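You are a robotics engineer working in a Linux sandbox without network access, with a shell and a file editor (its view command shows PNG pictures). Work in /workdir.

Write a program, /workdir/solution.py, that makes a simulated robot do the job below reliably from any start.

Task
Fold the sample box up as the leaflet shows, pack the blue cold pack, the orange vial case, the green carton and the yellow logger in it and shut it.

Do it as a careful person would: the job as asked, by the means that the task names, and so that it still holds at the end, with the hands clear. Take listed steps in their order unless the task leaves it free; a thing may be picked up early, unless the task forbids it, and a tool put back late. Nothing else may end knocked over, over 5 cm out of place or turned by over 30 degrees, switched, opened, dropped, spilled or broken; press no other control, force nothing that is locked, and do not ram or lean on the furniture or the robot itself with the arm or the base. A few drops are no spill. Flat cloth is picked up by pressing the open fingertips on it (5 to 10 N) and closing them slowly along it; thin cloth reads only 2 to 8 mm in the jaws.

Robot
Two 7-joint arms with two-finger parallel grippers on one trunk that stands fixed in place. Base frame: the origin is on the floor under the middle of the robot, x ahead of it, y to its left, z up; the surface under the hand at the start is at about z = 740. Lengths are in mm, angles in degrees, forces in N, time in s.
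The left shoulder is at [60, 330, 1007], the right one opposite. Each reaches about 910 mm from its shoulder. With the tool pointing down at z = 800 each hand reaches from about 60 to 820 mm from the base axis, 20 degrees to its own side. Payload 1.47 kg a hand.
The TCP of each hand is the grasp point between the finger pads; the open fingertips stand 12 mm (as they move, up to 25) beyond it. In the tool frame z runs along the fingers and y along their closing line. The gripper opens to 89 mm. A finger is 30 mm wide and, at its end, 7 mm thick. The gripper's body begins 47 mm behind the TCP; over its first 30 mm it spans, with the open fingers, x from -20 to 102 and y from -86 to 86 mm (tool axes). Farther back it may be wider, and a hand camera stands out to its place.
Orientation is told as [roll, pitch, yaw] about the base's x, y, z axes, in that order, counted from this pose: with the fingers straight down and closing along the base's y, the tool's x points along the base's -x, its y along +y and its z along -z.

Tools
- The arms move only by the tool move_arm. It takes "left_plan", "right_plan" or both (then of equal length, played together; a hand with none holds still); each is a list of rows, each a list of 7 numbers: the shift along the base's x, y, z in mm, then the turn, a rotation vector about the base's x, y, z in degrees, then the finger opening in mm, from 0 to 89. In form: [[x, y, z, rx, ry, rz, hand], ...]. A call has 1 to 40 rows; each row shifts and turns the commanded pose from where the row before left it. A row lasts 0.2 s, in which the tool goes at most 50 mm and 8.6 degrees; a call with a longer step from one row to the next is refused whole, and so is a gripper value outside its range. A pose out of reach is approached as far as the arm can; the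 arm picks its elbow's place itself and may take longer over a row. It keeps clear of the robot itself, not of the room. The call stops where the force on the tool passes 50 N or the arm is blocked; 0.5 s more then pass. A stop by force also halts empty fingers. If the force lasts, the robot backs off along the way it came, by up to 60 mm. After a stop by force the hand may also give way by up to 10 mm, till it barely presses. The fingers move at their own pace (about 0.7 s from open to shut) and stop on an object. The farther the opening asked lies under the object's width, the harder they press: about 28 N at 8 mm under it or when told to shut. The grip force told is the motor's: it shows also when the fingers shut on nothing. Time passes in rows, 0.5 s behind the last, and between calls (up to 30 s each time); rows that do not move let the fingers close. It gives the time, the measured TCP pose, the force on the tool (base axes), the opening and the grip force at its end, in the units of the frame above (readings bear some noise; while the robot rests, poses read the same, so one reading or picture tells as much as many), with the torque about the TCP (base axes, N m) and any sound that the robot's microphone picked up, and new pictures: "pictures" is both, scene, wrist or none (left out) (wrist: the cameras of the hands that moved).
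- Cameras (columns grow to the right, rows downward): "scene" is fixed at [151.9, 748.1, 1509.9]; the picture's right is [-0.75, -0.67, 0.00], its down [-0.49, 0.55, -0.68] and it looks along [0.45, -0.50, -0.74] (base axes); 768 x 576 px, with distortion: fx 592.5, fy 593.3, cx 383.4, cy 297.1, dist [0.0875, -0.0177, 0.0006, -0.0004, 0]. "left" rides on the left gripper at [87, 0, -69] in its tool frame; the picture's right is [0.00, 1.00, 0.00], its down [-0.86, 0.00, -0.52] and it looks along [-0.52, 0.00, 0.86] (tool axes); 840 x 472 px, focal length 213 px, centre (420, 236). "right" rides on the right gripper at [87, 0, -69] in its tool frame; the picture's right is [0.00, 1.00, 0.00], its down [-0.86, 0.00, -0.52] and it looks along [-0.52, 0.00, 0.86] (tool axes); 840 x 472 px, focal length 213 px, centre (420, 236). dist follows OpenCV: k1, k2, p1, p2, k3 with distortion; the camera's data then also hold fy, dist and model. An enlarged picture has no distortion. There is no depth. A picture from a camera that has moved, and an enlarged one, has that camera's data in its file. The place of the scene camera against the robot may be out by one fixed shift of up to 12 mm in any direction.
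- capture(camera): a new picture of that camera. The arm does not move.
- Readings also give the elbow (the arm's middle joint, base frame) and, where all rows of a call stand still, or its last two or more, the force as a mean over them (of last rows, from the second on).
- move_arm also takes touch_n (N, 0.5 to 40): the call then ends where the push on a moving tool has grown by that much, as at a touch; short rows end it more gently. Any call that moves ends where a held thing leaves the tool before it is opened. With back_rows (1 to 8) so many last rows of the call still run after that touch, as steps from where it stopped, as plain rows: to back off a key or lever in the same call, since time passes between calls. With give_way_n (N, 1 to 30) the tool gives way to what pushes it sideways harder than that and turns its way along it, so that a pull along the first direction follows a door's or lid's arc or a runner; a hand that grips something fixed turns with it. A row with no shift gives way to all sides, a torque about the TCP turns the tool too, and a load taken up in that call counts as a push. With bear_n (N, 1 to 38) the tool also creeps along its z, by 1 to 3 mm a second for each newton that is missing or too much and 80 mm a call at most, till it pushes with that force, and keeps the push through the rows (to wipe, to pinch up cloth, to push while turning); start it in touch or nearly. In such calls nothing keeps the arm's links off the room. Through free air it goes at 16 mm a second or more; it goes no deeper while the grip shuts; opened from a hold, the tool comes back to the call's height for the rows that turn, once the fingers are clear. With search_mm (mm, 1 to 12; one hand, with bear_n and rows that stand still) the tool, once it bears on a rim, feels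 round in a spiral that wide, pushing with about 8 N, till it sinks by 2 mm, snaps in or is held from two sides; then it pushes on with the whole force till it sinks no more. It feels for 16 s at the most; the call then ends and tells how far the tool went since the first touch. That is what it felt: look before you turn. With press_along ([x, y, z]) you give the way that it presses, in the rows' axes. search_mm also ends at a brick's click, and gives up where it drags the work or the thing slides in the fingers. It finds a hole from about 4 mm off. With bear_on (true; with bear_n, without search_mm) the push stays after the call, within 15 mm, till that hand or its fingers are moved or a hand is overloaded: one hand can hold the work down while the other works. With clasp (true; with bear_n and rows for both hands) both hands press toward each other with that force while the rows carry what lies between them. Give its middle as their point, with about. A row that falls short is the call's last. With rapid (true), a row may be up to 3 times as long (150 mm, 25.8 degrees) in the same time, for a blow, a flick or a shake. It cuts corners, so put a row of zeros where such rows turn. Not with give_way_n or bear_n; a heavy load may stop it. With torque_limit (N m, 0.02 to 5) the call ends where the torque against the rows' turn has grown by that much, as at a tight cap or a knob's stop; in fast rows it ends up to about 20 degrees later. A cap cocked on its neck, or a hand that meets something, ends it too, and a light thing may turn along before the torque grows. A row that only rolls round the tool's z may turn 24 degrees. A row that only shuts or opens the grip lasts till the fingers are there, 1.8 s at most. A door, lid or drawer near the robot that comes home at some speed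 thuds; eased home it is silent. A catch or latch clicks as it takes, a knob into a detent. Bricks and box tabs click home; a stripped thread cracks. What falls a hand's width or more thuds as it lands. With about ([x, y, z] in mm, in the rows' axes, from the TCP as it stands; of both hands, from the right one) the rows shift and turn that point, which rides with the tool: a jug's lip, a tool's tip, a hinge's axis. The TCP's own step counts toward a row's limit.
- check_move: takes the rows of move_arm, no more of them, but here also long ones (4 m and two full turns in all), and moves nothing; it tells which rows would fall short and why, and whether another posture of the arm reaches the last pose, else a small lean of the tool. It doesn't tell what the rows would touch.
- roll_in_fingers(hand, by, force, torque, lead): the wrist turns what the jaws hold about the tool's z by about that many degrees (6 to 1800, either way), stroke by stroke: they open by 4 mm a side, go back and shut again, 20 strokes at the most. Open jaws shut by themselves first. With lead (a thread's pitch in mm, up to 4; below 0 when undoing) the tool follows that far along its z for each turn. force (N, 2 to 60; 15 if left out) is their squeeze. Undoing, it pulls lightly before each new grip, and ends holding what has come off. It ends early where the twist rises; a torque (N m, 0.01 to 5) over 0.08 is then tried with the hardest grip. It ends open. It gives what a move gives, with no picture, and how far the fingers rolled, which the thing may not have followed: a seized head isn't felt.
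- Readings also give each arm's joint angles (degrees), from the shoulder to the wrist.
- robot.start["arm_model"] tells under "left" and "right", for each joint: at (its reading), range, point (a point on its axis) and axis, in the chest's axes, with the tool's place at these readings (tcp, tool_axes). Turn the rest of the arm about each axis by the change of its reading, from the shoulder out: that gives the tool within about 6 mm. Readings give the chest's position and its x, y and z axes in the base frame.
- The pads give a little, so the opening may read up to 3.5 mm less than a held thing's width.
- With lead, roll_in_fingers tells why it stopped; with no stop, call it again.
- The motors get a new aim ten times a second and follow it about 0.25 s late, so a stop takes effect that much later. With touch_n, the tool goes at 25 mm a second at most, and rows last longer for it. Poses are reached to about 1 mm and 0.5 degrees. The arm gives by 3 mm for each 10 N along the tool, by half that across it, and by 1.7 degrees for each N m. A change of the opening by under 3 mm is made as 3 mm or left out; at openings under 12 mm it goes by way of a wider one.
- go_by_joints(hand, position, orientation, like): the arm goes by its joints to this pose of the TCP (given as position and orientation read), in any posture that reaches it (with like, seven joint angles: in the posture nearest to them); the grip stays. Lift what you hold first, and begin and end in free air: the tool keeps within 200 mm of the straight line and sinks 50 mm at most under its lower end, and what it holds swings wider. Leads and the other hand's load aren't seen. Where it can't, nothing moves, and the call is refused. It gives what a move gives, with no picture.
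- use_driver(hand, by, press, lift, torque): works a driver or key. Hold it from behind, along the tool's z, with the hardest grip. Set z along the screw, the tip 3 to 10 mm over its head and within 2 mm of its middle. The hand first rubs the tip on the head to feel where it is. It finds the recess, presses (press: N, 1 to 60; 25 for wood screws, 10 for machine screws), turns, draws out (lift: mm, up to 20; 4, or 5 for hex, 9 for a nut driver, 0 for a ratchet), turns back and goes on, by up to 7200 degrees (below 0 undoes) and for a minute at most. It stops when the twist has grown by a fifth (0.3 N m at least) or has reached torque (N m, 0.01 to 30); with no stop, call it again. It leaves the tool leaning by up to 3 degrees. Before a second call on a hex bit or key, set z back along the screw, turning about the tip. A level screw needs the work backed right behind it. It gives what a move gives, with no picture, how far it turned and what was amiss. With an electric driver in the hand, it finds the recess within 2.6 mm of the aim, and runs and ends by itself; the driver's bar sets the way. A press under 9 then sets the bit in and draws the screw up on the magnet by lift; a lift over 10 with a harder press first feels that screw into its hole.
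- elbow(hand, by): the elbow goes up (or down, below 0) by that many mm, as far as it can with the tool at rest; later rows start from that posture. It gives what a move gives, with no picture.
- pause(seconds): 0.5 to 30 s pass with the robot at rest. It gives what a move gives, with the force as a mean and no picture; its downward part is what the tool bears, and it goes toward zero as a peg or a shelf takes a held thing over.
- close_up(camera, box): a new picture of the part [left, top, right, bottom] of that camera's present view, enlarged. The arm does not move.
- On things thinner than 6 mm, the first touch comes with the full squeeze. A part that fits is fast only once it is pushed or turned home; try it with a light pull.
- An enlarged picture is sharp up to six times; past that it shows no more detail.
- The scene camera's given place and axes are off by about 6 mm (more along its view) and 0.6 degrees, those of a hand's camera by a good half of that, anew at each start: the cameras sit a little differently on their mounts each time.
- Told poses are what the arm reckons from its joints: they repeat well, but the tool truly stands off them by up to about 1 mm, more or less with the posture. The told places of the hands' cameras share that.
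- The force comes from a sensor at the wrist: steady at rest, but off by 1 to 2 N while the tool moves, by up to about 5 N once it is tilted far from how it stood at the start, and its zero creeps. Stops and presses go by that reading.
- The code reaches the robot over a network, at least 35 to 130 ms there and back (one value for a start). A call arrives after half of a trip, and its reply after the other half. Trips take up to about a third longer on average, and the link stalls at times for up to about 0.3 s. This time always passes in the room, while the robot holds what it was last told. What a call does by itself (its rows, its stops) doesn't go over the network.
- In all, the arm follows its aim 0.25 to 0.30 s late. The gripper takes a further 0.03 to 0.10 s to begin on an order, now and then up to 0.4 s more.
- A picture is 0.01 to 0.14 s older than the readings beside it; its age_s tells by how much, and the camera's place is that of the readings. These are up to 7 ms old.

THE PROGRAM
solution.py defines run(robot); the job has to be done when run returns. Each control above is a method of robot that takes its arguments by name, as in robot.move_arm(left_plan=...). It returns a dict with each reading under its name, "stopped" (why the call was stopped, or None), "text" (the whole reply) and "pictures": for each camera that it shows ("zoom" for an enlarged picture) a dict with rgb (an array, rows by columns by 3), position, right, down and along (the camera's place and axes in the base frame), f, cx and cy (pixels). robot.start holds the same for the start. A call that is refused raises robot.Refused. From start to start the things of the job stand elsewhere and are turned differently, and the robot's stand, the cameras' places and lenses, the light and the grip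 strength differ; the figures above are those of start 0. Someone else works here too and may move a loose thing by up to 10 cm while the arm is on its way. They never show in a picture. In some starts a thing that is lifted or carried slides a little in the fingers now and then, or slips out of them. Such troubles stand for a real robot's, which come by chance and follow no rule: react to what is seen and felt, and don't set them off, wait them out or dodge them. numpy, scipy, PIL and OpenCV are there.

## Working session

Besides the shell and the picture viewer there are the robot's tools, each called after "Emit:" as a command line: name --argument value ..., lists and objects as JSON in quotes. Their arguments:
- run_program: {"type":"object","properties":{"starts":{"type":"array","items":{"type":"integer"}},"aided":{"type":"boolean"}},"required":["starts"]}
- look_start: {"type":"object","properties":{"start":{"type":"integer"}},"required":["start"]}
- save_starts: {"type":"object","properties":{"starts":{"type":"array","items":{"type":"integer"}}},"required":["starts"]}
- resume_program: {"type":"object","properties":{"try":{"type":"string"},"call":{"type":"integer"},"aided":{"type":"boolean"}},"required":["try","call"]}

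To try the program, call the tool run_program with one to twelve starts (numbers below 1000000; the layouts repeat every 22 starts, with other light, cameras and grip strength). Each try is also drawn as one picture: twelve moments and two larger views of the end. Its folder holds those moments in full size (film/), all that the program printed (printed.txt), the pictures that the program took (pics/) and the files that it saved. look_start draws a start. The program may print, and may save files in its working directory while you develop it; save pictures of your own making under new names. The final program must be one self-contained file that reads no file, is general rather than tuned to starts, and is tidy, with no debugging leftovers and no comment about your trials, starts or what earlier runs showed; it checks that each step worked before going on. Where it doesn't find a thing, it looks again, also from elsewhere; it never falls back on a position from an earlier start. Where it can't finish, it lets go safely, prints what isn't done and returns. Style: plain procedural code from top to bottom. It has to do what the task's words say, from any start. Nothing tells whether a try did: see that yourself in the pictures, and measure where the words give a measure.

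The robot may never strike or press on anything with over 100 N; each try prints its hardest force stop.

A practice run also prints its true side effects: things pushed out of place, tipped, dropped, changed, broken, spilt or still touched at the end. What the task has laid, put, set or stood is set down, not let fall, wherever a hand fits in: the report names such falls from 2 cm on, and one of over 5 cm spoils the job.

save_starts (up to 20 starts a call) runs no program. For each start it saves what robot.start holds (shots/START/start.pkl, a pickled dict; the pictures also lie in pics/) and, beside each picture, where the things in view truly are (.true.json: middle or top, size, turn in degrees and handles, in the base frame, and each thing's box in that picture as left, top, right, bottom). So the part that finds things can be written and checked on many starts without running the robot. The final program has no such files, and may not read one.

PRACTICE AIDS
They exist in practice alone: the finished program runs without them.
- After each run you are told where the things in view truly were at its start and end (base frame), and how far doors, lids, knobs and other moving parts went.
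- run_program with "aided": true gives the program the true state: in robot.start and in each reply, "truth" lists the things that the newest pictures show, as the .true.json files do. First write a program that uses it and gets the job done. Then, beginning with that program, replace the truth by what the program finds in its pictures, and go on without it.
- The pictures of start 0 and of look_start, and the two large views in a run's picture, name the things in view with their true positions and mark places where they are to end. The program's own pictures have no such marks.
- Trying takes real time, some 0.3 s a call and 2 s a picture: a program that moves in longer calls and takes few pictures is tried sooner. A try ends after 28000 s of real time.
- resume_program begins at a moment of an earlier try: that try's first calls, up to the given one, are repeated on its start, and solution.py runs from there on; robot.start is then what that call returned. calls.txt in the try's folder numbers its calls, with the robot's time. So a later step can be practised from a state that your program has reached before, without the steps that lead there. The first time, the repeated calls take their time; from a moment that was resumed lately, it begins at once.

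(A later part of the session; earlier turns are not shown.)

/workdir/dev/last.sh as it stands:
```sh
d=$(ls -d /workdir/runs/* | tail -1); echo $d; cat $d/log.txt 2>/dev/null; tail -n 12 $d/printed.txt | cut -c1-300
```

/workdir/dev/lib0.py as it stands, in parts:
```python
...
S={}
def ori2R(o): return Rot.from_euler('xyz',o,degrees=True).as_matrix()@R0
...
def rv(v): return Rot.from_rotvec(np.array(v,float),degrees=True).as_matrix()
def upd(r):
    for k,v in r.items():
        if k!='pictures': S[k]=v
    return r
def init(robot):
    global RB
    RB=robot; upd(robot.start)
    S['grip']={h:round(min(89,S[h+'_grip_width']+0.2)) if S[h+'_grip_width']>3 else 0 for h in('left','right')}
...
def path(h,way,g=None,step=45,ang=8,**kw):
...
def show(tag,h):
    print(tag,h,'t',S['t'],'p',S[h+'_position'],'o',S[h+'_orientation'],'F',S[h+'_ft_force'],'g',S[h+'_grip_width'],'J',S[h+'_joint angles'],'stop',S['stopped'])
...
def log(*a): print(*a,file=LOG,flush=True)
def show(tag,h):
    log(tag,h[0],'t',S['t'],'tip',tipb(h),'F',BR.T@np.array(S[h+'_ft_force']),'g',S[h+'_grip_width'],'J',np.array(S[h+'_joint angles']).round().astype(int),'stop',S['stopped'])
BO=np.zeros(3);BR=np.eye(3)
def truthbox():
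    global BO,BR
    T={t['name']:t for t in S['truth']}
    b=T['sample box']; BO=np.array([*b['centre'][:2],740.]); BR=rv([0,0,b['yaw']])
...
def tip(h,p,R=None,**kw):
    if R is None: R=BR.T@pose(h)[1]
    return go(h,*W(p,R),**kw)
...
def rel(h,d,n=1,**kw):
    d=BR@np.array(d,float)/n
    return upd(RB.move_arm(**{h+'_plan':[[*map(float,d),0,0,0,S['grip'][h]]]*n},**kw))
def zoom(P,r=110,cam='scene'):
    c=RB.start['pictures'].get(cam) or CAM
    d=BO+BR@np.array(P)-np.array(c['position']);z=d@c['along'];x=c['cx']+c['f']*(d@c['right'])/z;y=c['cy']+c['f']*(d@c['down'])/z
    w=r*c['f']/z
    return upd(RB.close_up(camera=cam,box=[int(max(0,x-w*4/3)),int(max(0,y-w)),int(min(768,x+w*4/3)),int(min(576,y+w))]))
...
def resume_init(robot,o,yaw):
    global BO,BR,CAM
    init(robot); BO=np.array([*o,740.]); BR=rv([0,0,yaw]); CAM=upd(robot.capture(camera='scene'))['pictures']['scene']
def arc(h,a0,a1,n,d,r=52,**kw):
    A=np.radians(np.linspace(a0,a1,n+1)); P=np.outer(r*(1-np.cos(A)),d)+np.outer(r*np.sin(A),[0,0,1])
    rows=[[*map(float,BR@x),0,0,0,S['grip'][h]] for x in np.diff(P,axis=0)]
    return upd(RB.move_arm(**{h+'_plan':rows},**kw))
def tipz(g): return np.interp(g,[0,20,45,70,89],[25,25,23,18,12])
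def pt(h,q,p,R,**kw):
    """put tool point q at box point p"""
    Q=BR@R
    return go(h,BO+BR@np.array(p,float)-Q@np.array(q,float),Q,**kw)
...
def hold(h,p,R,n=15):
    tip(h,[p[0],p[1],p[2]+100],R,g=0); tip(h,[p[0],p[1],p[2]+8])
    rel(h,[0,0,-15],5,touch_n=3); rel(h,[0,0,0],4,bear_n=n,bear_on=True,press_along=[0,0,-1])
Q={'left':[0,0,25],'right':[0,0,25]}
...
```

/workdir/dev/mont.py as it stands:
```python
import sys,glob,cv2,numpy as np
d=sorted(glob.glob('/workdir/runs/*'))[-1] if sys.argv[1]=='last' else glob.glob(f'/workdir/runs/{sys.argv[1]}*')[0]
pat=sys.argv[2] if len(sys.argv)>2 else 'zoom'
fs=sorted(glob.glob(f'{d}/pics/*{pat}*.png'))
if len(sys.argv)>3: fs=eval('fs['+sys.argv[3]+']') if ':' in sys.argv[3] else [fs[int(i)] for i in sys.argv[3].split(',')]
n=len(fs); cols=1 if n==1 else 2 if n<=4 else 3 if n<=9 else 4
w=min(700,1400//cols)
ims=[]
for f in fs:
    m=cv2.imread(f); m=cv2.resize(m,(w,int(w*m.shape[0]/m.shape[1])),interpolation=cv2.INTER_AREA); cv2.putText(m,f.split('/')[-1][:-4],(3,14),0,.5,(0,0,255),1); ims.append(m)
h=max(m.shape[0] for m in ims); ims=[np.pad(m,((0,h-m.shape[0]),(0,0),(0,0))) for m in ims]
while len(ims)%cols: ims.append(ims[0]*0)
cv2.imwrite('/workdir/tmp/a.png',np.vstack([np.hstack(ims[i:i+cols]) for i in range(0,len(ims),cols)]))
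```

```bash
cd /workdir; sh dev/last.sh
```

```text
/workdir/runs/010_start2
89 3 1.5
  table l tip [-157.3  -15.4    0.8] F [ 0.4  0.  -0.4] {} (0, 0, 1, 14, 0)  STOP stopped in row 5 (left hand): the force on the tool changed  
  bear l tip [-154.3  -15.7    0.4] F [-0.8  0.1  1.6] {} (0, 0, 1, 14, 0)   
  a3 l tip [-153.1  -15.2    2.7] F [-2.1  1.1 -0.9] {L side: 2} (1, 0, 1, 14, 0)   
  a6 l tip [-152.4  -15.5    6.2] F [ 0.3 -0.2 -0.1] {L side: 0} (1, 0, 1, 14, 0)   
  rel l tip [-177.4  -15.4    5. ] F [0.1 0.2 0.2] {L side: 0} (1, 0, 1, 14, 0)   
89 3 2.5
  table l tip [-157.2  -14.2    0.7] F [ 0.1  0.1 -0.1] {L side: 0} (0, 0, 1, 14, 0)  STOP stopped in row 5 (left hand): the force on the tool changed  
  bear l tip [-154.   -14.3    0.3] F [-2.9  0.8  2. ] {L side: 0} (0, 0, 1, 14, 0)   
  a3 l tip [-153.7  -14.3    1.9] F [-2.9 -0.3 -1.1] {L side: 2} (0, 0, 1, 14, 0)   
  a6 l tip [-153.4  -14.2    4.4] F [-2.8  0.2 -1.7] {L side: 4} (0, 0, 1, 14, 0)   
  a10 l tip [-151.8  -14.7    9.2] F [ 0.1 -0.  -0.1] {L side: 0} (0, 0, 1, 14, 0)   
  rel l tip [-177.3  -14.7    9.1] F [ 0.3  0.2 -0.2] {L side: 0} (0, 0, 1, 14, 0)   
89 3 4
  table l tip [-156.6  -15.3    0.7] F [-0.1 -0.2 -0.1] {L side: 0} (0, 0, 1, 14, 0)  STOP stopped in row 5 (left hand): the force on the tool changed  
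  bear l tip [-153.3  -15.     0.4] F [-3.2 -0.1  0.2] {L side: 0} (0, 0, 1, 14, 0)   
  a3 l tip [-153.3  -15.     1.5] F [-3.6 -0.  -0.4] {L side: 1} (0, 1, 1, 14, 0)   
  a6 l tip [-152.8  -15.1    4.2] F [-3.4 -0.3 -1.2] {L side: 4} (1, 1, 1, 14, 0)   
  a10 l tip [-152.   -14.3    6.9] F [-4.2 -0.6 -1.9] {L side: 7} (1, 1, 1, 14, 0)   
  a15 l tip [-148.8  -15.2   13.6] F [-0.1  0.3 -0.1] {} (1, 1, 1, 14, 0)   
  rel l tip [-173.5  -14.9   13.7] F [ 0.1  0.2 -0.1] {} (1, 1, 1, 14, 0)   
60 4 3
  table l tip [-157.1  -15.1    1.4] F [0. 0. 0.] {} (0, 0, 1, 14, 0)  STOP stopped in row 4 (left hand): the force on the tool changed  
  bear l tip [-153.5  -15.4    1.2] F [-3.2  0.7  2.4] {} (0, 0, 1, 14, 0)   
  a3 l tip [-153.8  -15.6    2.5] F [-2.8  0.2 -0.4] {L side: 1} (0, 0, 1, 14, 0)   
  a6 l tip [-153.3  -15.4    4.9] F [-3.9 -0.4 -1. ] {L side: 3} (0, 0, 1, 14, 0)   
  a10 l tip [-150.7  -15.4   10.4] F [0. 0. 0.] {L side: 0} (0, 0, 1, 14, 0)   
  rel l tip [-175.8  -15.     9.5] F [0. 0. 0.] {L side: 0} (0, 0, 1, 14, 0)   
89 3 7
  table l tip [-157.   -15.3    0.6] F [0.2 0.1 0. ] {L side: 0} (0, 0, 1, 14, 0)  STOP stopped in row 5 (left hand): the force on the tool changed  
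  bear l tip [-153.4  -15.1    0.1] F [-7.6  1.7  3.5] {} (0, 0, 1, 14, 0)   
  a3 l tip [-153.1  -15.1    0.7] F [-6.5  0.6 -0.2] {L side: 1} (0, 0, 1, 14, 0)   
  a6 l tip [-153.  -15.    3.] F [-6.1  0.6 -1. ] {L side: 3} (0, 0, 1, 14, 0)   
  a10 l tip [-152.3  -14.6    6.7] F [-6.5  0.4 -1.2] {L side: 7} (1, 0, 1, 14, 0)   
  a15 l tip [-151.8  -14.6   10.1] F [-6.9 -0.3 -1.7] {L side: 11} (1, 1, 1, 14, 0)   
  a30 l tip [-142.4  -15.3   25.4] F [-0.   0.2 -0.1] {L side: 0} (1, 1, 1, 14, 0)   
  rel l tip [-167.4  -15.3   26.1] F [-0.1  0.   0.1] {L side: 0} (1, 1, 1, 14, 0)   
```

```bash
cd /workdir; cat > dev/e.py <<'EOF'
def run(robot):
    resume_init(robot,(578,100),14)
    for g,tilt,n,a1,k in [(89,3,9,20,16),(89,3,9,30,16),(89,3,7,40,30)]:
        zoom([-130,0,0]); truthbox(); log(g,tilt,n)
        R=rv([0,-tilt,0])@ori2R([0,0,90])
        Q['left']=q=[0,g/2,tipz(g)]
        pt('left',q,[-158,-15,60],R,g=g); pt('left',q,[-158,-15,8],R)
        rel('left',[0,0,-20],8,touch_n=2); show('  table','left')
        pa=list(BR@[1,0,0])
        rel('left',[0,0,-0.3],4,bear_n=n-2,press_along=pa); show('  bear','left')
        arc('left',0,a1,k,[1,0,0],bear_n=n,press_along=pa); show(f'  a{a1}','left')
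        rel('left',[-25,0,0],2); show('  rel','left')
        rel('left',[0,0,60],2)
        if a1<40:
            tip('left',[-140,0,70],ori2R([0,0,90]),g=0); rel('left',[0,0,-70],8,touch_n=8); rel('left',[0,0,60],2); show('  flat','left')
    R=ori2R([0,0,90]); Q['left']=q=[0,-7,25]
    pt('left',q,[-165,0,70],R,g=0); pt('left',q,[-165,0,3],R); zoom([-130,0,0])
    for u,z in ((-140,3),(-130,10),(-118,20),(-103,30),(-93,30),(-85,30),(-77,28)):
        pt('left',q,[u,0,z],R,step=4); show('push','left')
        if u>-110:
            pt('left',q,[-135,0,z],R,step=10); show('   released','left')
    upd(robot.pause(seconds=10)); show('10s','left')
    upd(robot.pause(seconds=30)); zoom([-130,30,0]); show('40s','left')
EOF
cat dev/lib0.py dev/e.py > solution.py
```

```text
(no output)
```

Emit:
resume_program --try "009_start2" --call 5 --aided true

```text
start 2: the program ran to its end; ended at 128 s after 48 calls; force stops 0; side effects: sendout is still touched; picture: runs/011_start2/film.png
truly, at the start (base frame, mm): sample box middle [575.0, 99.0, 741.0], turned 14.0 degrees; blue cold pack middle [610.0, -240.0, 750.0], turned -127.0 degrees; sample box inside top [575.0, 101.0, 743.0], turned 14.0 degrees; orange vial case middle [466.0, -117.0, 751.0], turned 153.0 degrees; green carton middle [722.0, -162.0, 751.0], turned -172.0 degrees; yellow logger middle [777.0, -251.0, 749.0], turned -8.0 degrees; sample box left back ear middle [425.0, 173.0, 741.0], turned to 0.0 degrees (shut 90.0, open 0.0); sample box left side middle [451.0, 69.0, 741.0], turned to 0.0 degrees (shut 90.0, open 0.0); sample box back wall middle [550.0, 204.0, 741.0], turned to -0.0 degrees (shut 90.0, open 0.0); sample box left lid wing middle [410.0, 280.0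, 741.0], turned to 0.0 degrees (shut 90.0, open 0.0); sample box lid middle [525.0, 304.0, 741.0], turned to -0.0 degrees (shut 90.0, open 0.0); sample box left front ear middle [477.0, -36.0, 741.0], turned to -0.0 degrees (shut 90.0, open 0.0); sample box front wall middle [601.0, -6.0, 741.0], turned to -0.0 degrees (shut 90.0, open 0.0); sample box wall top middle [609.0, -35.0, 741.0], turned to -0.0 degrees (shut 90.0, open 0.0); sample box right back ear middle [674.0, 234.0, 741.0], turned to 0.0 degrees (shut 90.0, open 0.0); sample box lid flap middle [501.0, 400.0, 741.0], turned to 0.0 degrees (shut 90.0, open 0.0)
truly, at the end (base frame, mm): sample box middle [606.0, 106.0, 741.0], turned 13.0 degrees; blue cold pack middle [610.0, -240.0, 750.0], turned -127.0 degrees; sample box inside top [606.0, 107.0, 743.0], turned 13.0 degrees; orange vial case middle [466.0, -117.0, 751.0], turned 153.0 degrees; green carton middle [722.0, -162.0, 751.0], turned -172.0 degrees; yellow logger middle [777.0, -251.0, 749.0], turned -8.0 degrees; sample box left side middle [484.0, 77.0, 755.0], turned to 29.3 degrees (shut 90.0, open 0.0); sample box front wall middle [631.0, 0.0, 742.0], turned to 0.0 degrees (shut 90.0, open 0.0); sample box wall top middle [638.0, -29.0, 742.0], turned to -0.0 degrees (shut 90.0, open 0.0); sample box left front ear middle [509.0, -28.0, 754.0], turned to 0.0 degrees (shut 90.0, open 0.0); sample box left back ear middle [460.0, 182.0, 754.0], turned to 0.0 degrees (shut 90.0, open 0.0); sample box right side middle [731.0, 135.0, 742.0], turned to 0.0 degrees (shut 90.0, open 0.0); sample box inner wall middle [645.0, -57.0, 742.0], turned to -0.0 degrees (shut 90.0, open 0.0); sample box back wall middle [581.0, 211.0, 741.0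], turned to 0.0 degrees (shut 90.0, open 0.0); sample box right front ear middle [755.0, 31.0, 742.0], turned to 0.2 degrees (shut 90.0, open 0.0); sample box right back ear middle [706.0, 240.0, 742.0], turned to 0.1 degrees (shut 90.0, open 0.0)
truly, parts that move: sample box left back ear turns from 90 (shut) to 0 (open) degrees: 0 at the start, 0 to 0 on the way, 0 at the end; sample box left side turns from 90 (shut) to 0 (open) degrees: 0 at the start, 0 to 69.5 on the way, 29.3 at the end; sample box back wall turns from 90 (shut) to 0 (open) degrees: -0 at the start, -0 to -0 on the way, 0 at the end; sample box left lid wing turns from 90 (shut) to 0 (open) degrees: 0 at the start, 0 to 0 on the way, 0 at the end; sample box lid turns from 90 (shut) to 0 (open) degrees: -0 at the start, -0 to -0 on the way, -0 at the end; sample box left front ear turns from 90 (shut) to 0 (open) degrees: -0 at the start, -0 to -0 on the way, 0 at the end; sample box front wall turns from 90 (shut) to 0 (open) degrees: -0 at the start, -0 to 0.1 on the way, 0 at the end; sample box wall top turns from 90 (shut) to 0 (open) degrees: -0 at the start, -0 to -0 on the way, -0 at the end
```

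```bash
cd /workdir; sh dev/last.sh
```

```text
/workdir/runs/011_start2
89 3 9
  table l tip [-159.   -14.6    0.8] F [-0.1  0.1  0.1] {} (0, 0, 1, 14, 0)  STOP stopped in row 5 (left hand): the force on the tool changed  
  bear l tip [-151.9  -14.8    0.5] F [-4.3  1.3  1.4] {} (2, 0, 1, 14, 0)   
  a20 l tip [-146.5  -14.6   14.2] F [-9.2  0.8 -1.6] {L side: 15} (5, 0, 1, 14, 0)   
  rel l tip [-164.8  -14.3   18. ] F [0.  0.1 0. ] {} (5, 0, 1, 14, 0)   
  flat l tip [-184.8    0.1   73.8] F [ 0.2  0.4 -0.1] {} (5, 0, 1, 14, 0)   
89 3 9
  table l tip [-158.   -15.     0.4] F [0.  0.1 0. ] {} (0, 0, 1, 14, 0)  STOP stopped in row 5 (left hand): the force on the tool changed  
  bear l tip [-153.9  -15.2    0.5] F [-6.3  1.7  3.1] {} (0, 0, 1, 14, 0)   
  a30 l tip [-148.   -15.    23.6] F [-7.9 -0.1 -0.9] {L side: 25} (0, 0, 1, 14, 0)   
  rel l tip [-166.9  -14.8   26. ] F [-0.1  0.1 -0.3] {L side: 6} (0, 0, 1, 14, 0)   
  flat l tip [-184.4    0.    73.6] F [-0.   0.2 -0.2] {L side: 5} (0, 0, 1, 14, 0)   
89 3 7
  table l tip [-158.   -14.9    0.5] F [0.3 0.2 0.1] {L side: 5} (0, 0, 1, 14, 0)  STOP stopped in row 5 (left hand): the force on the tool changed  
  bear l tip [-153.3  -14.4    0.2] F [-4.3  0.5  2. ] {L side: 5} (0, 0, 1, 14, 0)   
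  a40 l tip [-139.7  -14.3   31.7] F [-5.9  0.4 -0.4] {L side: 43} (0, 0, 1, 14, 0)   
  rel l tip [-161.   -14.1   33.2] F [ 0.1  0.3 -0.5] {L side: 17} (0, 0, 1, 14, 0)   
push l tip [-150.8    0.1    1.2] F [-16.5   1.3   3.6] {L side: 15} (8, -1, 1, 13, 0)   
push l tip [-132.8   -1.2   11.9] F [-23.1   3.8   9.4] {L side: 28} (22, -2, 1, 13, 0)   
push l tip [-106.6    0.4   21.5] F [-5.3  0.1  2.9] {L side: 64} (25, -2, 1, 13, 0)   
push l tip [-102.7    1.    26.5] F [-3.1 -0.1 -2. ] {L side: 69} (25, -2, 1, 13, 0)   
   released l tip [-132.9   -0.4   32.3] F [-0.3  0.3  0.2] {L side: 32} (25, -2, 1, 13, 0)   
push l tip [-93.7  -0.4  29.6] F [-0.3  0.1 -0.2] {L side: 32} (24, -2, 1, 13, 0)   
   released l tip [-134.5    0.5   31.1] F [ 0.2  0.4 -0.3] {L side: 32} (24, -2, 1, 13, 0)   
push l tip [-86.3  -0.3  29.5] F [-0.2 -0.  -0.1] {L side: 31} (24, -2, 1, 13, 0)   
   released l tip [-134.9    0.8   29.5] F [ 0.1  0.3 -0.3] {L side: 30} (24, -2, 1, 13, 0)   
push l tip [-76.4  -0.6  28.8] F [-0.  -0.2 -0.3] {L side: 30} (24, -2, 1, 13, 0)   
   released l tip [-135.1    0.2   28. ] F [-0.1  0.3 -0.2] {L side: 29} (24, -2, 1, 13, 0)   
10s l tip [-134.8    0.4   27.8] F [-0.   0.2 -0.2] {L side: 29} (24, -2, 1, 13, 0)   
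40s l tip [-134.8    0.4   27.9] F [-0.5  0.4 -0.2] {L side: 29} (23, -2, 1, 13, 0)   
```

```bash
cd /workdir; cat >> dev/lib0.py <<'EOF'
def qpath(h,q,ps,R,**kw):
    Qm=BR@R
    return path(h,[(BO+BR@np.array(p,float)-Qm@np.array(q,float),Qm) for p in ps],**kw)
def sidept(a,d=14,L=52.5,inter=1.5):
    """finger lower edge in (outward, z) from the hinge, for flap angle a"""
    A=np.radians(a)
    if a<=90: return np.array([L*np.cos(A)+1.5*np.sin(A)-inter,max(1.,1.5+L*np.sin(A)-d)])
    r=L-d
    return np.array([r*np.cos(A)+1.5*np.sin(A),1.5+r*np.sin(A)-1.5*np.cos(A)])
EOF
cat > dev/e.py <<'EOF'
def run(robot):
    init(robot); truthbox()
    tip('left',[-170,60,200],ori2R([0,0,0]),g=0)
    hold('right',[0,-65,10],rv([35,0,0])@ori2R([0,0,-90]),25)
    g=89;zoom([-130,0,0]); truthbox()
    R=rv([-10,0,0])@rv([0,-3,0])@ori2R([0,0,90]); R=rv([0,-3,0])@ori2R([0,0,90])
    Q['left']=q=[0,g/2,tipz(g)]; v=10
    pt('left',q,[-158,v,60],R,g=g); pt('left',q,[-158,v,8],R)
    rel('left',[0,0,-20],8,touch_n=2)
    pa=list(BR@[1,0,0])
    rel('left',[0,0,-0.3],4,bear_n=5,press_along=pa); show('  bear','left')
    arc('left',0,45,30,[1,0,0],bear_n=7,press_along=pa); show('lift','left')
    rel('left',[-25,0,0],2); zoom([-130,0,0]); truthbox(); show('  rel','left')
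    P=lambda a:(lambda s:[-101.5-s[0],v,s[1]])(sidept(a))
    pt('left',q,[-160,v,30],R); pt('left',q,[-160,v,2],R)
    a0=15
    for a1,wait in ((90,0),(90,20),(120,0),(120,0),(150,0),(170,0),(180,0),(180,20)):
        qpath('left',q,[P(a) for a in np.arange(a0,a1+1,5)],R,step=10); show(f'a{a1}','left')
        if wait: upd(robot.pause(seconds=wait)); show('  waited','left')
        if a1==180 and wait: zoom([-100,0,0])
        qpath('left',q,[P(a) for a in np.arange(a1,30,-10)],R,step=20); show('  rel','left')
        upd(robot.pause(seconds=10)); show('  10s','left')
        a0=30
    upd(robot.pause(seconds=30)); show('40s','left')
    upd(robot.pause(seconds=30)); zoom([-100,0,0]); show('70s','left')
EOF
cat dev/lib0.py dev/e.py > solution.py
```

```text
(no output)
```

Emit:
run_program --starts '[2]' --aided true

```text
start 2: the program ran to its end; ended at 278 s after 45 calls; force stops 0; side effects: sendout is still touched; picture: runs/012_start2/film.png
truly, at the start (base frame, mm): sample box middle [575.0, 99.0, 741.0], turned 14.0 degrees; blue cold pack middle [610.0, -240.0, 750.0], turned -127.0 degrees; sample box inside top [575.0, 101.0, 743.0], turned 14.0 degrees; orange vial case middle [466.0, -117.0, 751.0], turned 153.0 degrees; green carton middle [722.0, -162.0, 751.0], turned -172.0 degrees; yellow logger middle [777.0, -251.0, 749.0], turned -8.0 degrees; sample box left back ear middle [425.0, 173.0, 741.0], turned to 0.0 degrees (shut 90.0, open 0.0); sample box left side middle [451.0, 69.0, 741.0], turned to 0.0 degrees (shut 90.0, open 0.0); sample box back wall middle [550.0, 204.0, 741.0], turned to -0.0 degrees (shut 90.0, open 0.0); sample box left lid wing middle [410.0, 280.0, 741.0], turned to 0.0 degrees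 (shut 90.0, open 0.0); sample box lid middle [525.0, 304.0, 741.0], turned to -0.0 degrees (shut 90.0, open 0.0); sample box left front ear middle [477.0, -36.0, 741.0], turned to -0.0 degrees (shut 90.0, open 0.0); sample box front wall middle [601.0, -6.0, 741.0], turned to -0.0 degrees (shut 90.0, open 0.0); sample box wall top middle [609.0, -35.0, 741.0], turned to -0.0 degrees (shut 90.0, open 0.0); sample box right back ear middle [674.0, 234.0, 741.0], turned to 0.0 degrees (shut 90.0, open 0.0); sample box lid flap middle [501.0, 400.0, 741.0], turned to 0.0 degrees (shut 90.0, open 0.0)
truly, at the end (base frame, mm): sample box middle [583.0, 102.0, 742.0], turned 13.0 degrees; blue cold pack middle [610.0, -240.0, 750.0], turned -127.0 degrees; sample box inside top [582.0, 104.0, 743.0], turned 13.0 degrees; orange vial case middle [466.0, -117.0, 751.0], turned 153.0 degrees; green carton middle [722.0, -162.0, 751.0], turned -172.0 degrees; yellow logger middle [777.0, -251.0, 749.0], turned -8.0 degrees; sample box front wall middle [608.0, -3.0, 742.0], turned to 0.1 degrees (shut 90.0, open 0.0); sample box left side middle [458.0, 72.0, 742.0], turned to 0.0 degrees (shut 90.0, open 0.0); sample box wall top middle [615.0, -32.0, 742.0], turned to -0.0 degrees (shut 90.0, open 0.0); sample box inner wall middle [621.0, -61.0, 742.0], turned to -0.0 degrees (shut 90.0, open 0.0); sample box left back ear middle [433.0, 177.0, 742.0], turned to -0.0 degrees (shut 90.0, open 0.0); sample box left front ear middle [483.0, -32.0, 742.0], turned to 0.0 degrees (shut 90.0, open 0.0); sample box right front ear middle [732.0, 27.0, 742.0], turned to 0.1 degrees (shut 90.0, open 0.0); sample box back wall middle [557.0, 207.0, 742.0], turned to -0.0 degrees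 (shut 90.0, open 0.0); sample box right side middle [707.0, 132.0, 742.0], turned to 0.0 degrees (shut 90.0, open 0.0); sample box left lid wing middle [418.0, 283.0, 741.0], turned to 0.0 degrees (shut 90.0, open 0.0)
truly, parts that move: sample box left back ear turns from 90 (shut) to 0 (open) degrees: 0 at the start, 0 to 0 on the way, -0 at the end; sample box left side turns from 90 (shut) to 0 (open) degrees: 0 at the start, 0 to 0.1 on the way, 0 at the end; sample box back wall turns from 90 (shut) to 0 (open) degrees: -0 at the start, -0 to -0 on the way, -0 at the end; sample box left lid wing turns from 90 (shut) to 0 (open) degrees: 0 at the start, 0 to 0 on the way, 0 at the end; sample box lid turns from 90 (shut) to 0 (open) degrees: -0 at the start, -0 to -0 on the way, 0 at the end; sample box left front ear turns from 90 (shut) to 0 (open) degrees: -0 at the start, -0 to -0 on the way, 0 at the end; sample box front wall turns from 90 (shut) to 0 (open) degrees: -0 at the start, -0 to 0.1 on the way, 0.1 at the end; sample box wall top turns from 90 (shut) to 0 (open) degrees: -0 at the start, -0 to -0 on the way, -0 at the end
```

```bash
cd /workdir; sh dev/last.sh
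```

```text
/workdir/runs/012_start2
  bear l tip [-152.1    9.5    0.3] F [-3.6  1.1  1.4] {} (2, 0, 2, 14, 0)   
lift l tip [-86.2  10.1  37. ] F [-0.  -0.1 -0.3] {} (5, 1, 2, 13, 0)   
  rel l tip [-116.4    6.8   36.2] F [-0.2  0.3 -0.5] {} (0, 0, 2, 13, 0)   
a90 l tip [-102.5   10.9   39.6] F [-0.  -0.1  0.1] {} (0, 0, 2, 13, 0)   
  rel l tip [-140.9    9.3   21.2] F [-0.2  0.  -0.1] {} (0, 0, 2, 13, 0)   
  10s l tip [-141.3    9.5   21.5] F [0.  0.1 0. ] {} (0, 0, 2, 13, 0)   
a90 l tip [-101.5    9.5   39.7] F [0.1 0.4 0.4] {} (0, 0, 2, 13, 0)   
  waited l tip [-101.9    9.5   39.7] F [0.1 0.3 0.3] {} (0, 0, 2, 13, 0)   
  rel l tip [-141.3   10.6   21. ] F [0.1 0.1 0.2] {} (0, 0, 2, 13, 0)   
  10s l tip [-141.    10.8   21. ] F [ 0.1 -0.1  0.1] {} (0, 0, 2, 13, 0)   
a120 l tip [-83.2  10.2  35.8] F [-0.1  0.1 -0.3] {} (0, 0, 2, 13, 0)   
  rel l tip [-141.2    9.2   21.6] F [-0.3  0.2 -0.1] {} (0, 0, 2, 13, 0)   
  10s l tip [-141.7    9.3   20.9] F [-0.2 -0.1  0.1] {} (0, 0, 2, 13, 0)   
a120 l tip [-83.1   9.5  36.6] F [-0.1 -0.2  0.1] {} (0, 0, 2, 13, 0)   
  rel l tip [-141.3   10.3   21.2] F [-0.2  0.  -0.1] {} (0, 0, 2, 13, 0)   
  10s l tip [-141.1   10.4   21.3] F [-0.1  0.  -0.1] {} (0, 0, 2, 13, 0)   
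a150 l tip [-68.5  10.   21.4] F [0.  0.2 0. ] {} (0, 0, 2, 13, 0)   
  rel l tip [-142.    10.    21.8] F [-0.3 -0.4 -0.3] {} (0, 0, 2, 13, 0)   
  10s l tip [-142.    10.1   21.2] F [-0.  -0.1  0. ] {} (0, 0, 2, 13, 0)   
a170 l tip [-63.5   9.5  10. ] F [-0.4  0.6  0.6] {} (0, 0, 2, 13, 0)   
  rel l tip [-141.     9.8   21.5] F [ 0.   0.  -0.1] {} (0, 0, 2, 13, 0)   
  10s l tip [-140.9   10.    21.5] F [-0.1  0.2  0. ] {} (0, 0, 2, 13, 0)   
a180 l tip [-62.4   9.6   5.5] F [-1.6  1.2  4.7] {} (0, 0, 2, 13, 0)   
  rel l tip [-141.6   10.1   18.3] F [-0.1 -0.1  0.2] {} (0, 0, 2, 13, 0)   
  10s l tip [-141.2   10.3   18.5] F [-0.2  0.   0.2] {} (0, 0, 2, 13, 0)   
a180 l tip [-62.8   8.7   6.1] F [-1.2  1.2  5.5] {} (0, 0, 2, 13, 0)   
  waited l tip [-62.9   8.7   6. ] F [-1.3  0.8  5.2] {} (0, 0, 2, 13, 0)   
  rel l tip [-141.5   11.1   17.6] F [-0.1  0.   0. ] {} (0, 0, 2, 13, 0)   
  10s l tip [-141.6   11.1   18.1] F [-0.4  0.2  0.1] {} (1, 0, 2, 13, 0)   
40s l tip [-141.6   11.1   18.1] F [-0.2 -0.1 -0.2] {} (1, 0, 2, 13, 0)   
70s l tip [-141.6   11.1   18. ] F [-0.3 -0.   0. ] {} (1, 0, 2, 13, 0)   
```

```bash
cd /workdir; cat > dev/e.py <<'EOF'
def ang(n): return [t['now'] for t in S['truth'] if t['name']=='sample box '+n][0]
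def run(robot):
    init(robot); truthbox()
    tip('left',[-170,60,200],ori2R([0,0,0]),g=0)
    v=-10
    hold('right',[70,v,10],rv([30,0,0])@ori2R([0,0,-90]),25)
    g=89
    R=rv([0,-3,0])@ori2R([0,0,90])
    Q['left']=q=[0,g/2,tipz(g)]
    for k in range(3):
        zoom([-130,0,0]); truthbox()
        pt('left',q,[-158,v,60],R,g=g); pt('left',q,[-158,v,8],R)
        rel('left',[0,0,-20],8,touch_n=2)
        pa=list(BR@[1,0,0])
        rel('left',[0,0,-0.3],5,bear_n=7,press_along=pa); show('  bear','left')
        arc('left',0,45,30,[1,0,0],bear_n=7,press_along=pa); show('lift','left')
        rel('left',[-25,0,0],2); zoom([-130,0,0]); truthbox(); show('  rel','left')
        if ang('left side')>10: break
    else: return
    P=lambda a:(lambda s:[-101.5-s[0],v,s[1]])(sidept(a))
    pt('left',q,[-175,v,70],R); R=ori2R([0,0,0]);Q['left']=q=[-16,0,25]
    pt('left',q,[-160,v,70],R,g=0); pt('left',q,[-160,v,2],R)
    a0=15
    for a1,wait in ((90,0),(90,20),(120,0),(120,0),(150,0),(170,0),(180,0),(180,20)):
        qpath('left',q,[P(a) for a in np.arange(a0,a1+1,5)],R,step=10); show(f'a{a1}','left')
        if wait: upd(robot.pause(seconds=wait)); show('  waited','left')
        if a1==180 and wait: zoom([-100,0,0])
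        qpath('left',q,[P(a) for a in np.arange(a1,25,-10)],R,step=20); log('  rel',ang('left side'))
        upd(robot.pause(seconds=10)); log('  10s',ang('left side'))
        a0=30
    upd(robot.pause(seconds=30)); log('  40s',ang('left side'))
    upd(robot.pause(seconds=30)); zoom([-100,0,0]); show('70s','left')
EOF
cat dev/lib0.py dev/e.py > solution.py
```

```text
(no output)
```

Emit:
run_program --starts '[2]' --aided true

```text
start 2: the program ran to its end; ended at 51 s after 29 calls; force stops 0; side effects: sendout is still touched; picture: runs/013_start2/film.png
truly, at the start (base frame, mm): sample box middle [575.0, 99.0, 741.0], turned 14.0 degrees; blue cold pack middle [610.0, -240.0, 750.0], turned -127.0 degrees; sample box inside top [575.0, 101.0, 743.0], turned 14.0 degrees; orange vial case middle [466.0, -117.0, 751.0], turned 153.0 degrees; green carton middle [722.0, -162.0, 751.0], turned -172.0 degrees; yellow logger middle [777.0, -251.0, 749.0], turned -8.0 degrees; sample box left back ear middle [425.0, 173.0, 741.0], turned to 0.0 degrees (shut 90.0, open 0.0); sample box left side middle [451.0, 69.0, 741.0], turned to 0.0 degrees (shut 90.0, open 0.0); sample box back wall middle [550.0, 204.0, 741.0], turned to -0.0 degrees (shut 90.0, open 0.0); sample box left lid wing middle [410.0, 280.0, 741.0], turned to 0.0 degrees (shut 90.0, open 0.0); sample box lid middle [525.0, 304.0, 741.0], turned to -0.0 degrees (shut 90.0, open 0.0); sample box left front ear middle [477.0, -36.0, 741.0], turned to -0.0 degrees (shut 90.0, open 0.0); sample box front wall middle [601.0, -6.0, 741.0], turned to -0.0 degrees (shut 90.0, open 0.0); sample box wall top middle [609.0, -35.0, 741.0], turned to -0.0 degrees (shut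 90.0, open 0.0); sample box right back ear middle [674.0, 234.0, 741.0], turned to 0.0 degrees (shut 90.0, open 0.0); sample box lid flap middle [501.0, 400.0, 741.0], turned to 0.0 degrees (shut 90.0, open 0.0)
truly, at the end (base frame, mm): sample box middle [581.0, 103.0, 741.0], turned 14.0 degrees; blue cold pack middle [610.0, -240.0, 750.0], turned -127.0 degrees; sample box inside top [581.0, 104.0, 743.0], turned 14.0 degrees; orange vial case middle [466.0, -117.0, 751.0], turned 153.0 degrees; green carton middle [722.0, -162.0, 751.0], turned -172.0 degrees; yellow logger middle [777.0, -251.0, 749.0], turned -8.0 degrees; sample box right side middle [706.0, 133.0, 742.0], turned to 0.0 degrees (shut 90.0, open 0.0); sample box left side middle [457.0, 72.0, 742.0], turned to 0.1 degrees (shut 90.0, open 0.0); sample box right front ear middle [731.0, 29.0, 742.0], turned to 0.0 degrees (shut 90.0, open 0.0); sample box front wall middle [607.0, -3.0, 742.0], turned to 0.0 degrees (shut 90.0, open 0.0); sample box left front ear middle [483.0, -33.0, 742.0], turned to -0.0 degrees (shut 90.0, open 0.0); sample box wall top middle [614.0, -32.0, 742.0], turned to -0.0 degrees (shut 90.0, open 0.0); sample box left back ear middle [431.0, 176.0, 742.0], turned to 0.0 degrees (shut 90.0, open 0.0); sample box right back ear middle [679.0, 238.0, 742.0], turned to 0.0 degrees (shut 90.0, open 0.0); sample box back wall middle [555.0, 208.0, 741.0], turned to 0.0 degrees (shut 90.0, open 0.0); sample box inner wall middle [621.0, -60.0, 742.0], turned to -0.0 degrees (shut 90.0, open 0.0)
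truly, parts that move: sample box left back ear turns from 90 (shut) to 0 (open) degrees: 0 at the start, 0 to 0 on the way, 0 at the end; sample box left side turns from 90 (shut) to 0 (open) degrees: 0 at the start, 0 to 0.2 on the way, 0.1 at the end; sample box back wall turns from 90 (shut) to 0 (open) degrees: -0 at the start, -0 to -0 on the way, 0 at the end; sample box left lid wing turns from 90 (shut) to 0 (open) degrees: 0 at the start, 0 to 0 on the way, 0 at the end; sample box lid turns from 90 (shut) to 0 (open) degrees: -0 at the start, -0 to -0 on the way, -0 at the end; sample box left front ear turns from 90 (shut) to 0 (open) degrees: -0 at the start, -0 to -0 on the way, -0 at the end; sample box front wall turns from 90 (shut) to 0 (open) degrees: -0 at the start, -0 to -0 on the way, 0 at the end; sample box wall top turns from 90 (shut) to 0 (open) degrees: -0 at the start, -0 to -0 on the way, -0 at the end
```

```bash
cd /workdir; sh dev/last.sh
```

```text
/workdir/runs/013_start2
  bear l tip [-152.2   -9.4    0.2] F [-4.4  0.3  1.2] {} (1, 1, 1, 14, 0)   
lift l tip [-87.1  -9.1  37. ] F [ 0.2 -0.4  0. ] {} (3, 0, 1, 14, 0)   
  rel l tip [-115.    -9.4   36.9] F [-0.1  0.1 -0.1] {} (0, 0, 1, 14, 0)   
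  bear l tip [-153.8  -10.     0.4] F [-7.4  0.6  1.7] {} (0, 0, 1, 14, 0)   
lift l tip [-88.2  -9.9  37.2] F [-0.1 -0.1  0.1] {} (0, 0, 1, 14, 0)   
  rel l tip [-113.6  -10.1   36.3] F [0.1 0.1 0. ] {} (0, 0, 1, 14, 0)   
  bear l tip [-153.6   -9.7    0.3] F [-6.9  0.5  1.9] {} (0, 0, 1, 14, 0)   
lift l tip [-91.8  -9.8  36.5] F [ 0.1 -0.   0.1] {} (0, 1, 1, 14, 0)   
  rel l tip [-116.5  -11.    36.1] F [ 0.1  0.1 -0.1] {} (0, 0, 1, 14, 0)   
```

```bash
cd /workdir; sed -n 14,20p runs/013*/calls.txt | tr '\n' ';'; cat >> dev/lib0.py <<'EOF'
def ang(n): return [t['now'] for t in S['truth'] if t['name']=='sample box '+n][0]
def wzoom(h,q,w=35):
    d=np.array(q)-[87,0,-69]; z=d@[-.52,0,.856]; x=420+213*d[1]/z; y=236+213*(d@[-.856,0,-.52])/z
    return upd(RB.close_up(camera=h,box=[int(x-2*w),int(y-w*1.125),int(x+2*w),int(y+w*1.125)]))
EOF
cat > dev/e.py <<'EOF'
def run(robot):
    resume_init(robot,(581,103),14); truthbox()
    Q['left']=q=[0,44.5,12]; pa=list(BR@[1,0,0])
    show('0','left',1); log(S['left_orientation'],S['left_grip_width'],S['right_ft_force']); wzoom('left',q)
    for k in range(5):
        rel('left',[0,0,0.8],2,bear_n=7,press_along=pa); show(k,'left'); log('   ',ang('left side'),S['left_orientation'],S['left_grip_width'],S['left_torque'])
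        if k in(1,2,4): wzoom('left',q)
EOF
cat dev/lib0.py dev/e.py > solution.py
```

```text
14 23.7 s close_up;15 25.5 s move_arm;16 26.6 s move_arm;17 28.2 s move_arm;18 29.8 s move_arm;19 36.4 s move_arm;20 37.5 s move_arm;
```

Emit:
resume_program --try "013_start2" --call 18 --aided true

```text
start 2: the program ran to its end; ended at 36 s after 10 calls; force stops 0; side effects: sendout is still touched; sendout left side is still touched; picture: runs/014_start2/film.png
truly, at the start (base frame, mm): sample box middle [575.0, 99.0, 741.0], turned 14.0 degrees; blue cold pack middle [610.0, -240.0, 750.0], turned -127.0 degrees; sample box inside top [575.0, 101.0, 743.0], turned 14.0 degrees; orange vial case middle [466.0, -117.0, 751.0], turned 153.0 degrees; green carton middle [722.0, -162.0, 751.0], turned -172.0 degrees; yellow logger middle [777.0, -251.0, 749.0], turned -8.0 degrees; sample box left back ear middle [425.0, 173.0, 741.0], turned to 0.0 degrees (shut 90.0, open 0.0); sample box left side middle [451.0, 69.0, 741.0], turned to 0.0 degrees (shut 90.0, open 0.0); sample box back wall middle [550.0, 204.0, 741.0], turned to -0.0 degrees (shut 90.0, open 0.0); sample box left lid wing middle [410.0, 280.0, 741.0], turned to 0.0 degrees (shut 90.0, open 0.0); sample box lid middle [525.0, 304.0, 741.0], turned to -0.0 degrees (shut 90.0, open 0.0); sample box left front ear middle [477.0, -36.0, 741.0], turned to -0.0 degrees (shut 90.0, open 0.0); sample box front wall middle [601.0, -6.0, 741.0], turned to -0.0 degrees (shut 90.0, open 0.0); sample box wall top middle [609.0, -35.0, 741.0], turned to -0.0 degrees (shut 90.0, open 0.0); sample box right back ear middle [674.0, 234.0, 741.0], turned to 0.0 degrees (shut 90.0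, open 0.0); sample box lid flap middle [501.0, 400.0, 741.0], turned to 0.0 degrees (shut 90.0, open 0.0)
truly, at the end (base frame, mm): sample box middle [581.0, 102.0, 741.0], turned 14.0 degrees; blue cold pack middle [610.0, -240.0, 750.0], turned -127.0 degrees; sample box inside top [581.0, 104.0, 743.0], turned 14.0 degrees; orange vial case middle [466.0, -117.0, 751.0], turned 153.0 degrees; green carton middle [722.0, -162.0, 751.0], turned -172.0 degrees; yellow logger middle [777.0, -251.0, 749.0], turned -8.0 degrees; sample box left side middle [457.0, 71.0, 743.0], turned to 2.2 degrees (shut 90.0, open 0.0); sample box right side middle [705.0, 133.0, 742.0], turned to 0.0 degrees (shut 90.0, open 0.0); sample box left front ear middle [483.0, -33.0, 743.0], turned to 0.0 degrees (shut 90.0, open 0.0); sample box right front ear middle [731.0, 29.0, 742.0], turned to 0.0 degrees (shut 90.0, open 0.0); sample box front wall middle [607.0, -3.0, 742.0], turned to 0.0 degrees (shut 90.0, open 0.0); sample box left back ear middle [431.0, 176.0, 743.0], turned to 0.0 degrees (shut 90.0, open 0.0); sample box wall top middle [614.0, -32.0, 742.0], turned to -0.0 degrees (shut 90.0, open 0.0); sample box right back ear middle [679.0, 238.0, 742.0], turned to 0.0 degrees (shut 90.0, open 0.0); sample box back wall middle [555.0, 207.0, 741.0], turned to 0.0 degrees (shut 90.0, open 0.0); sample box inner wall middle [622.0, -60.0, 742.0], turned to -0.0 degrees (shut 90.0, open 0.0)
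truly, parts that move: sample box left back ear turns from 90 (shut) to 0 (open) degrees: 0 at the start, 0 to 0 on the way, 0 at the end; sample box left side turns from 90 (shut) to 0 (open) degrees: 0 at the start, 0 to 2.2 on the way, 2.2 at the end; sample box back wall turns from 90 (shut) to 0 (open) degrees: -0 at the start, -0 to -0 on the way, 0 at the end; sample box left lid wing turns from 90 (shut) to 0 (open) degrees: 0 at the start, 0 to 0 on the way, 0 at the end; sample box lid turns from 90 (shut) to 0 (open) degrees: -0 at the start, -0 to -0 on the way, -0 at the end; sample box left front ear turns from 90 (shut) to 0 (open) degrees: -0 at the start, -0 to -0 on the way, 0 at the end; sample box front wall turns from 90 (shut) to 0 (open) degrees: -0 at the start, -0 to -0 on the way, 0 at the end; sample box wall top turns from 90 (shut) to 0 (open) degrees: -0 at the start, -0 to -0 on the way, -0 at the end
```

```bash
cd /workdir; sh dev/last.sh; python3 dev/mont.py last
```

```text
/workdir/runs/014_start2
0 l tip [-153.9  -10.1    0.3] F [-7.4  0.6  1.7] {} (0, 0, 1, 14, 0) [ 37  24  -4 125  -1  29 -42]  
[-2.6, -0.3, 103.8] 88.8 [-0.5, -2.0, 23.7]
0 l tip [-153.9  -10.1    0.3] F [-6.8  0.7  2.1] {} (0, 0, 1, 14, 0)   
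    0.1 [-2.6, -0.3, 103.8] 88.8 [-0.11, 0.15, 0.0]
1 l tip [-153.8  -10.     0.3] F [-6.9  0.4  0.7] {} (0, 0, 1, 14, 0)   
    0.1 [-2.7, -0.3, 103.8] 88.8 [-0.07, 0.07, 0.02]
2 l tip [-153.6   -9.9    1. ] F [-6.6  0.3 -0.2] {L side: 0} (0, 0, 1, 14, 0)   
    0.8 [-2.8, -0.3, 103.8] 88.8 [-0.09, 0.04, 0.03]
3 l tip [-153.6   -9.8    1.3] F [-7.2  1.3 -0.5] {L side: 1} (0, 0, 1, 14, 0)   
    1.1 [-2.7, -0.4, 103.8] 88.8 [-0.08, 0.03, -0.01]
4 l tip [-153.4  -10.     2.5] F [-7.1  0.7 -1. ] {L side: 2} (0, 0, 1, 14, 0)   
    2.2 [-2.7, -0.4, 103.8] 88.8 [-0.02, 0.01, -0.01]
```

View /workdir/tmp/a.png

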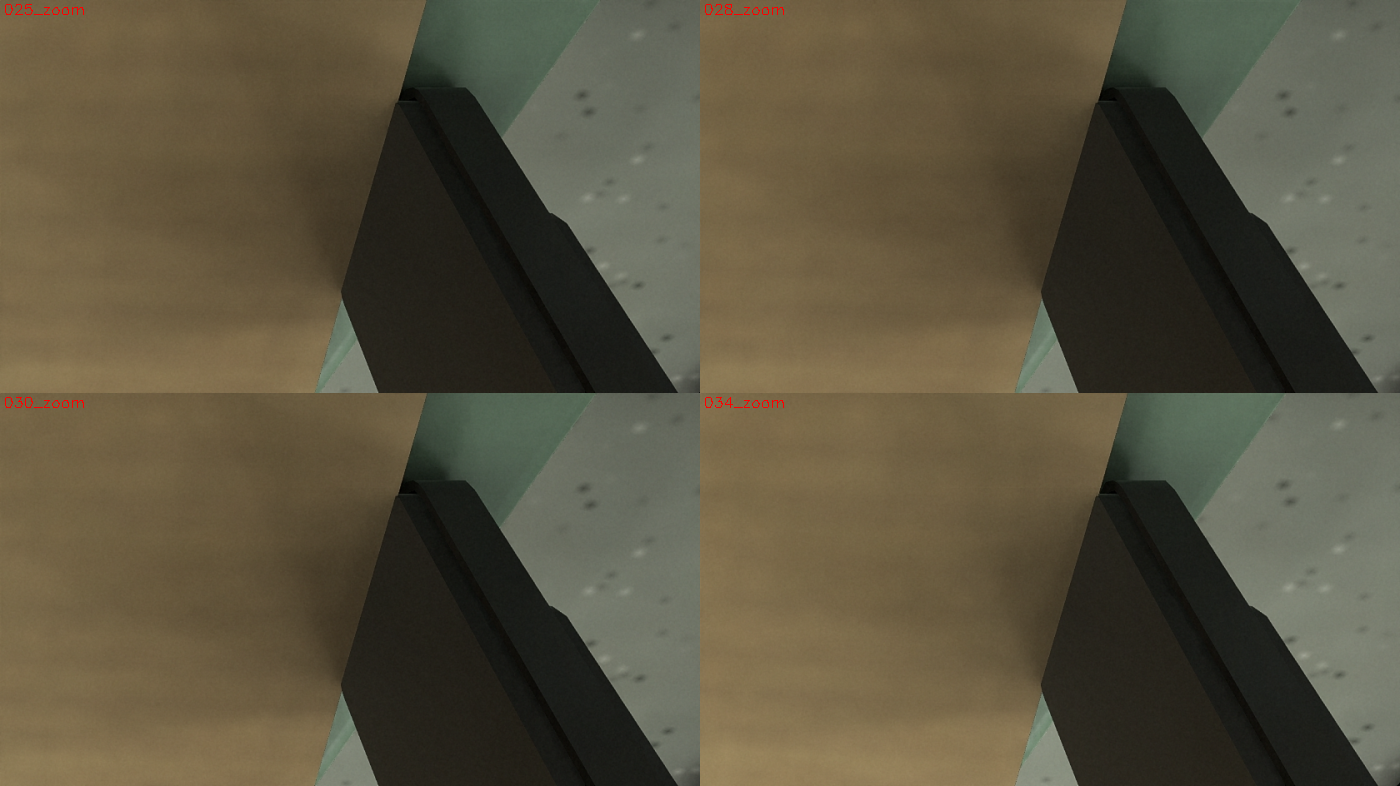

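```bash
cd /workdir; cat > dev/e.py <<'EOF'
def run(robot):
    resume_init(robot,(581,103),14); v=-10
    g=89
    R=rv([0,-3,0])@ori2R([0,0,90])
    Q['left']=q=[0,g/2,tipz(g)]
    for k in range(5):
        zoom([-130,0,0]); truthbox()
        pt('left',q,[-158,v,60],R,g=g); pt('left',q,[-158,v,8],R)
        rel('left',[0,0,-20],8,touch_n=2)
        pa=list(BR@[1,0,0])
        rel('left',[0,0,-0.3],5,bear_n=7,press_along=pa)
        arc('left',0,32 if ang('left side')<4 else 50,12,[1,0,0],bear_n=8,press_along=pa); show('lift','left')
        rel('left',[-25,0,0],2); show('  rel','left')
        if ang('left side')>12: break
    else: return
    truthbox()
    P=lambda a:(lambda s:[-101.5-s[0],v,s[1]])(sidept(a))
    pt('left',q,[-175,v,70],R); R=ori2R([0,0,0]);Q['left']=q=[-16,0,25]
    pt('left',q,[-160,v,70],R,g=0); pt('left',q,[-160,v,2],R)
    a0=15
    for a1,wait in ((90,0),(90,20),(120,0),(120,0),(150,0),(170,0),(180,0),(180,20)):
        qpath('left',q,[P(a) for a in np.arange(a0,a1+1,5)],R,step=10); show(f'a{a1}','left')
        if wait: upd(robot.pause(seconds=wait)); show('  waited','left')
        if a1==180 and wait: zoom([-100,0,0])
        qpath('left',q,[P(a) for a in np.arange(a1,25,-10)],R,step=20); a=ang('left side')
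        upd(robot.pause(seconds=10)); log('  rel',a,'10s',ang('left side'))
        a0=30
    upd(robot.pause(seconds=30)); log('  40s',ang('left side'))
    upd(robot.pause(seconds=30)); zoom([-100,0,0]); show('70s','left')
EOF
cat dev/lib0.py dev/e.py > solution.py
```

```text
(no output)
```

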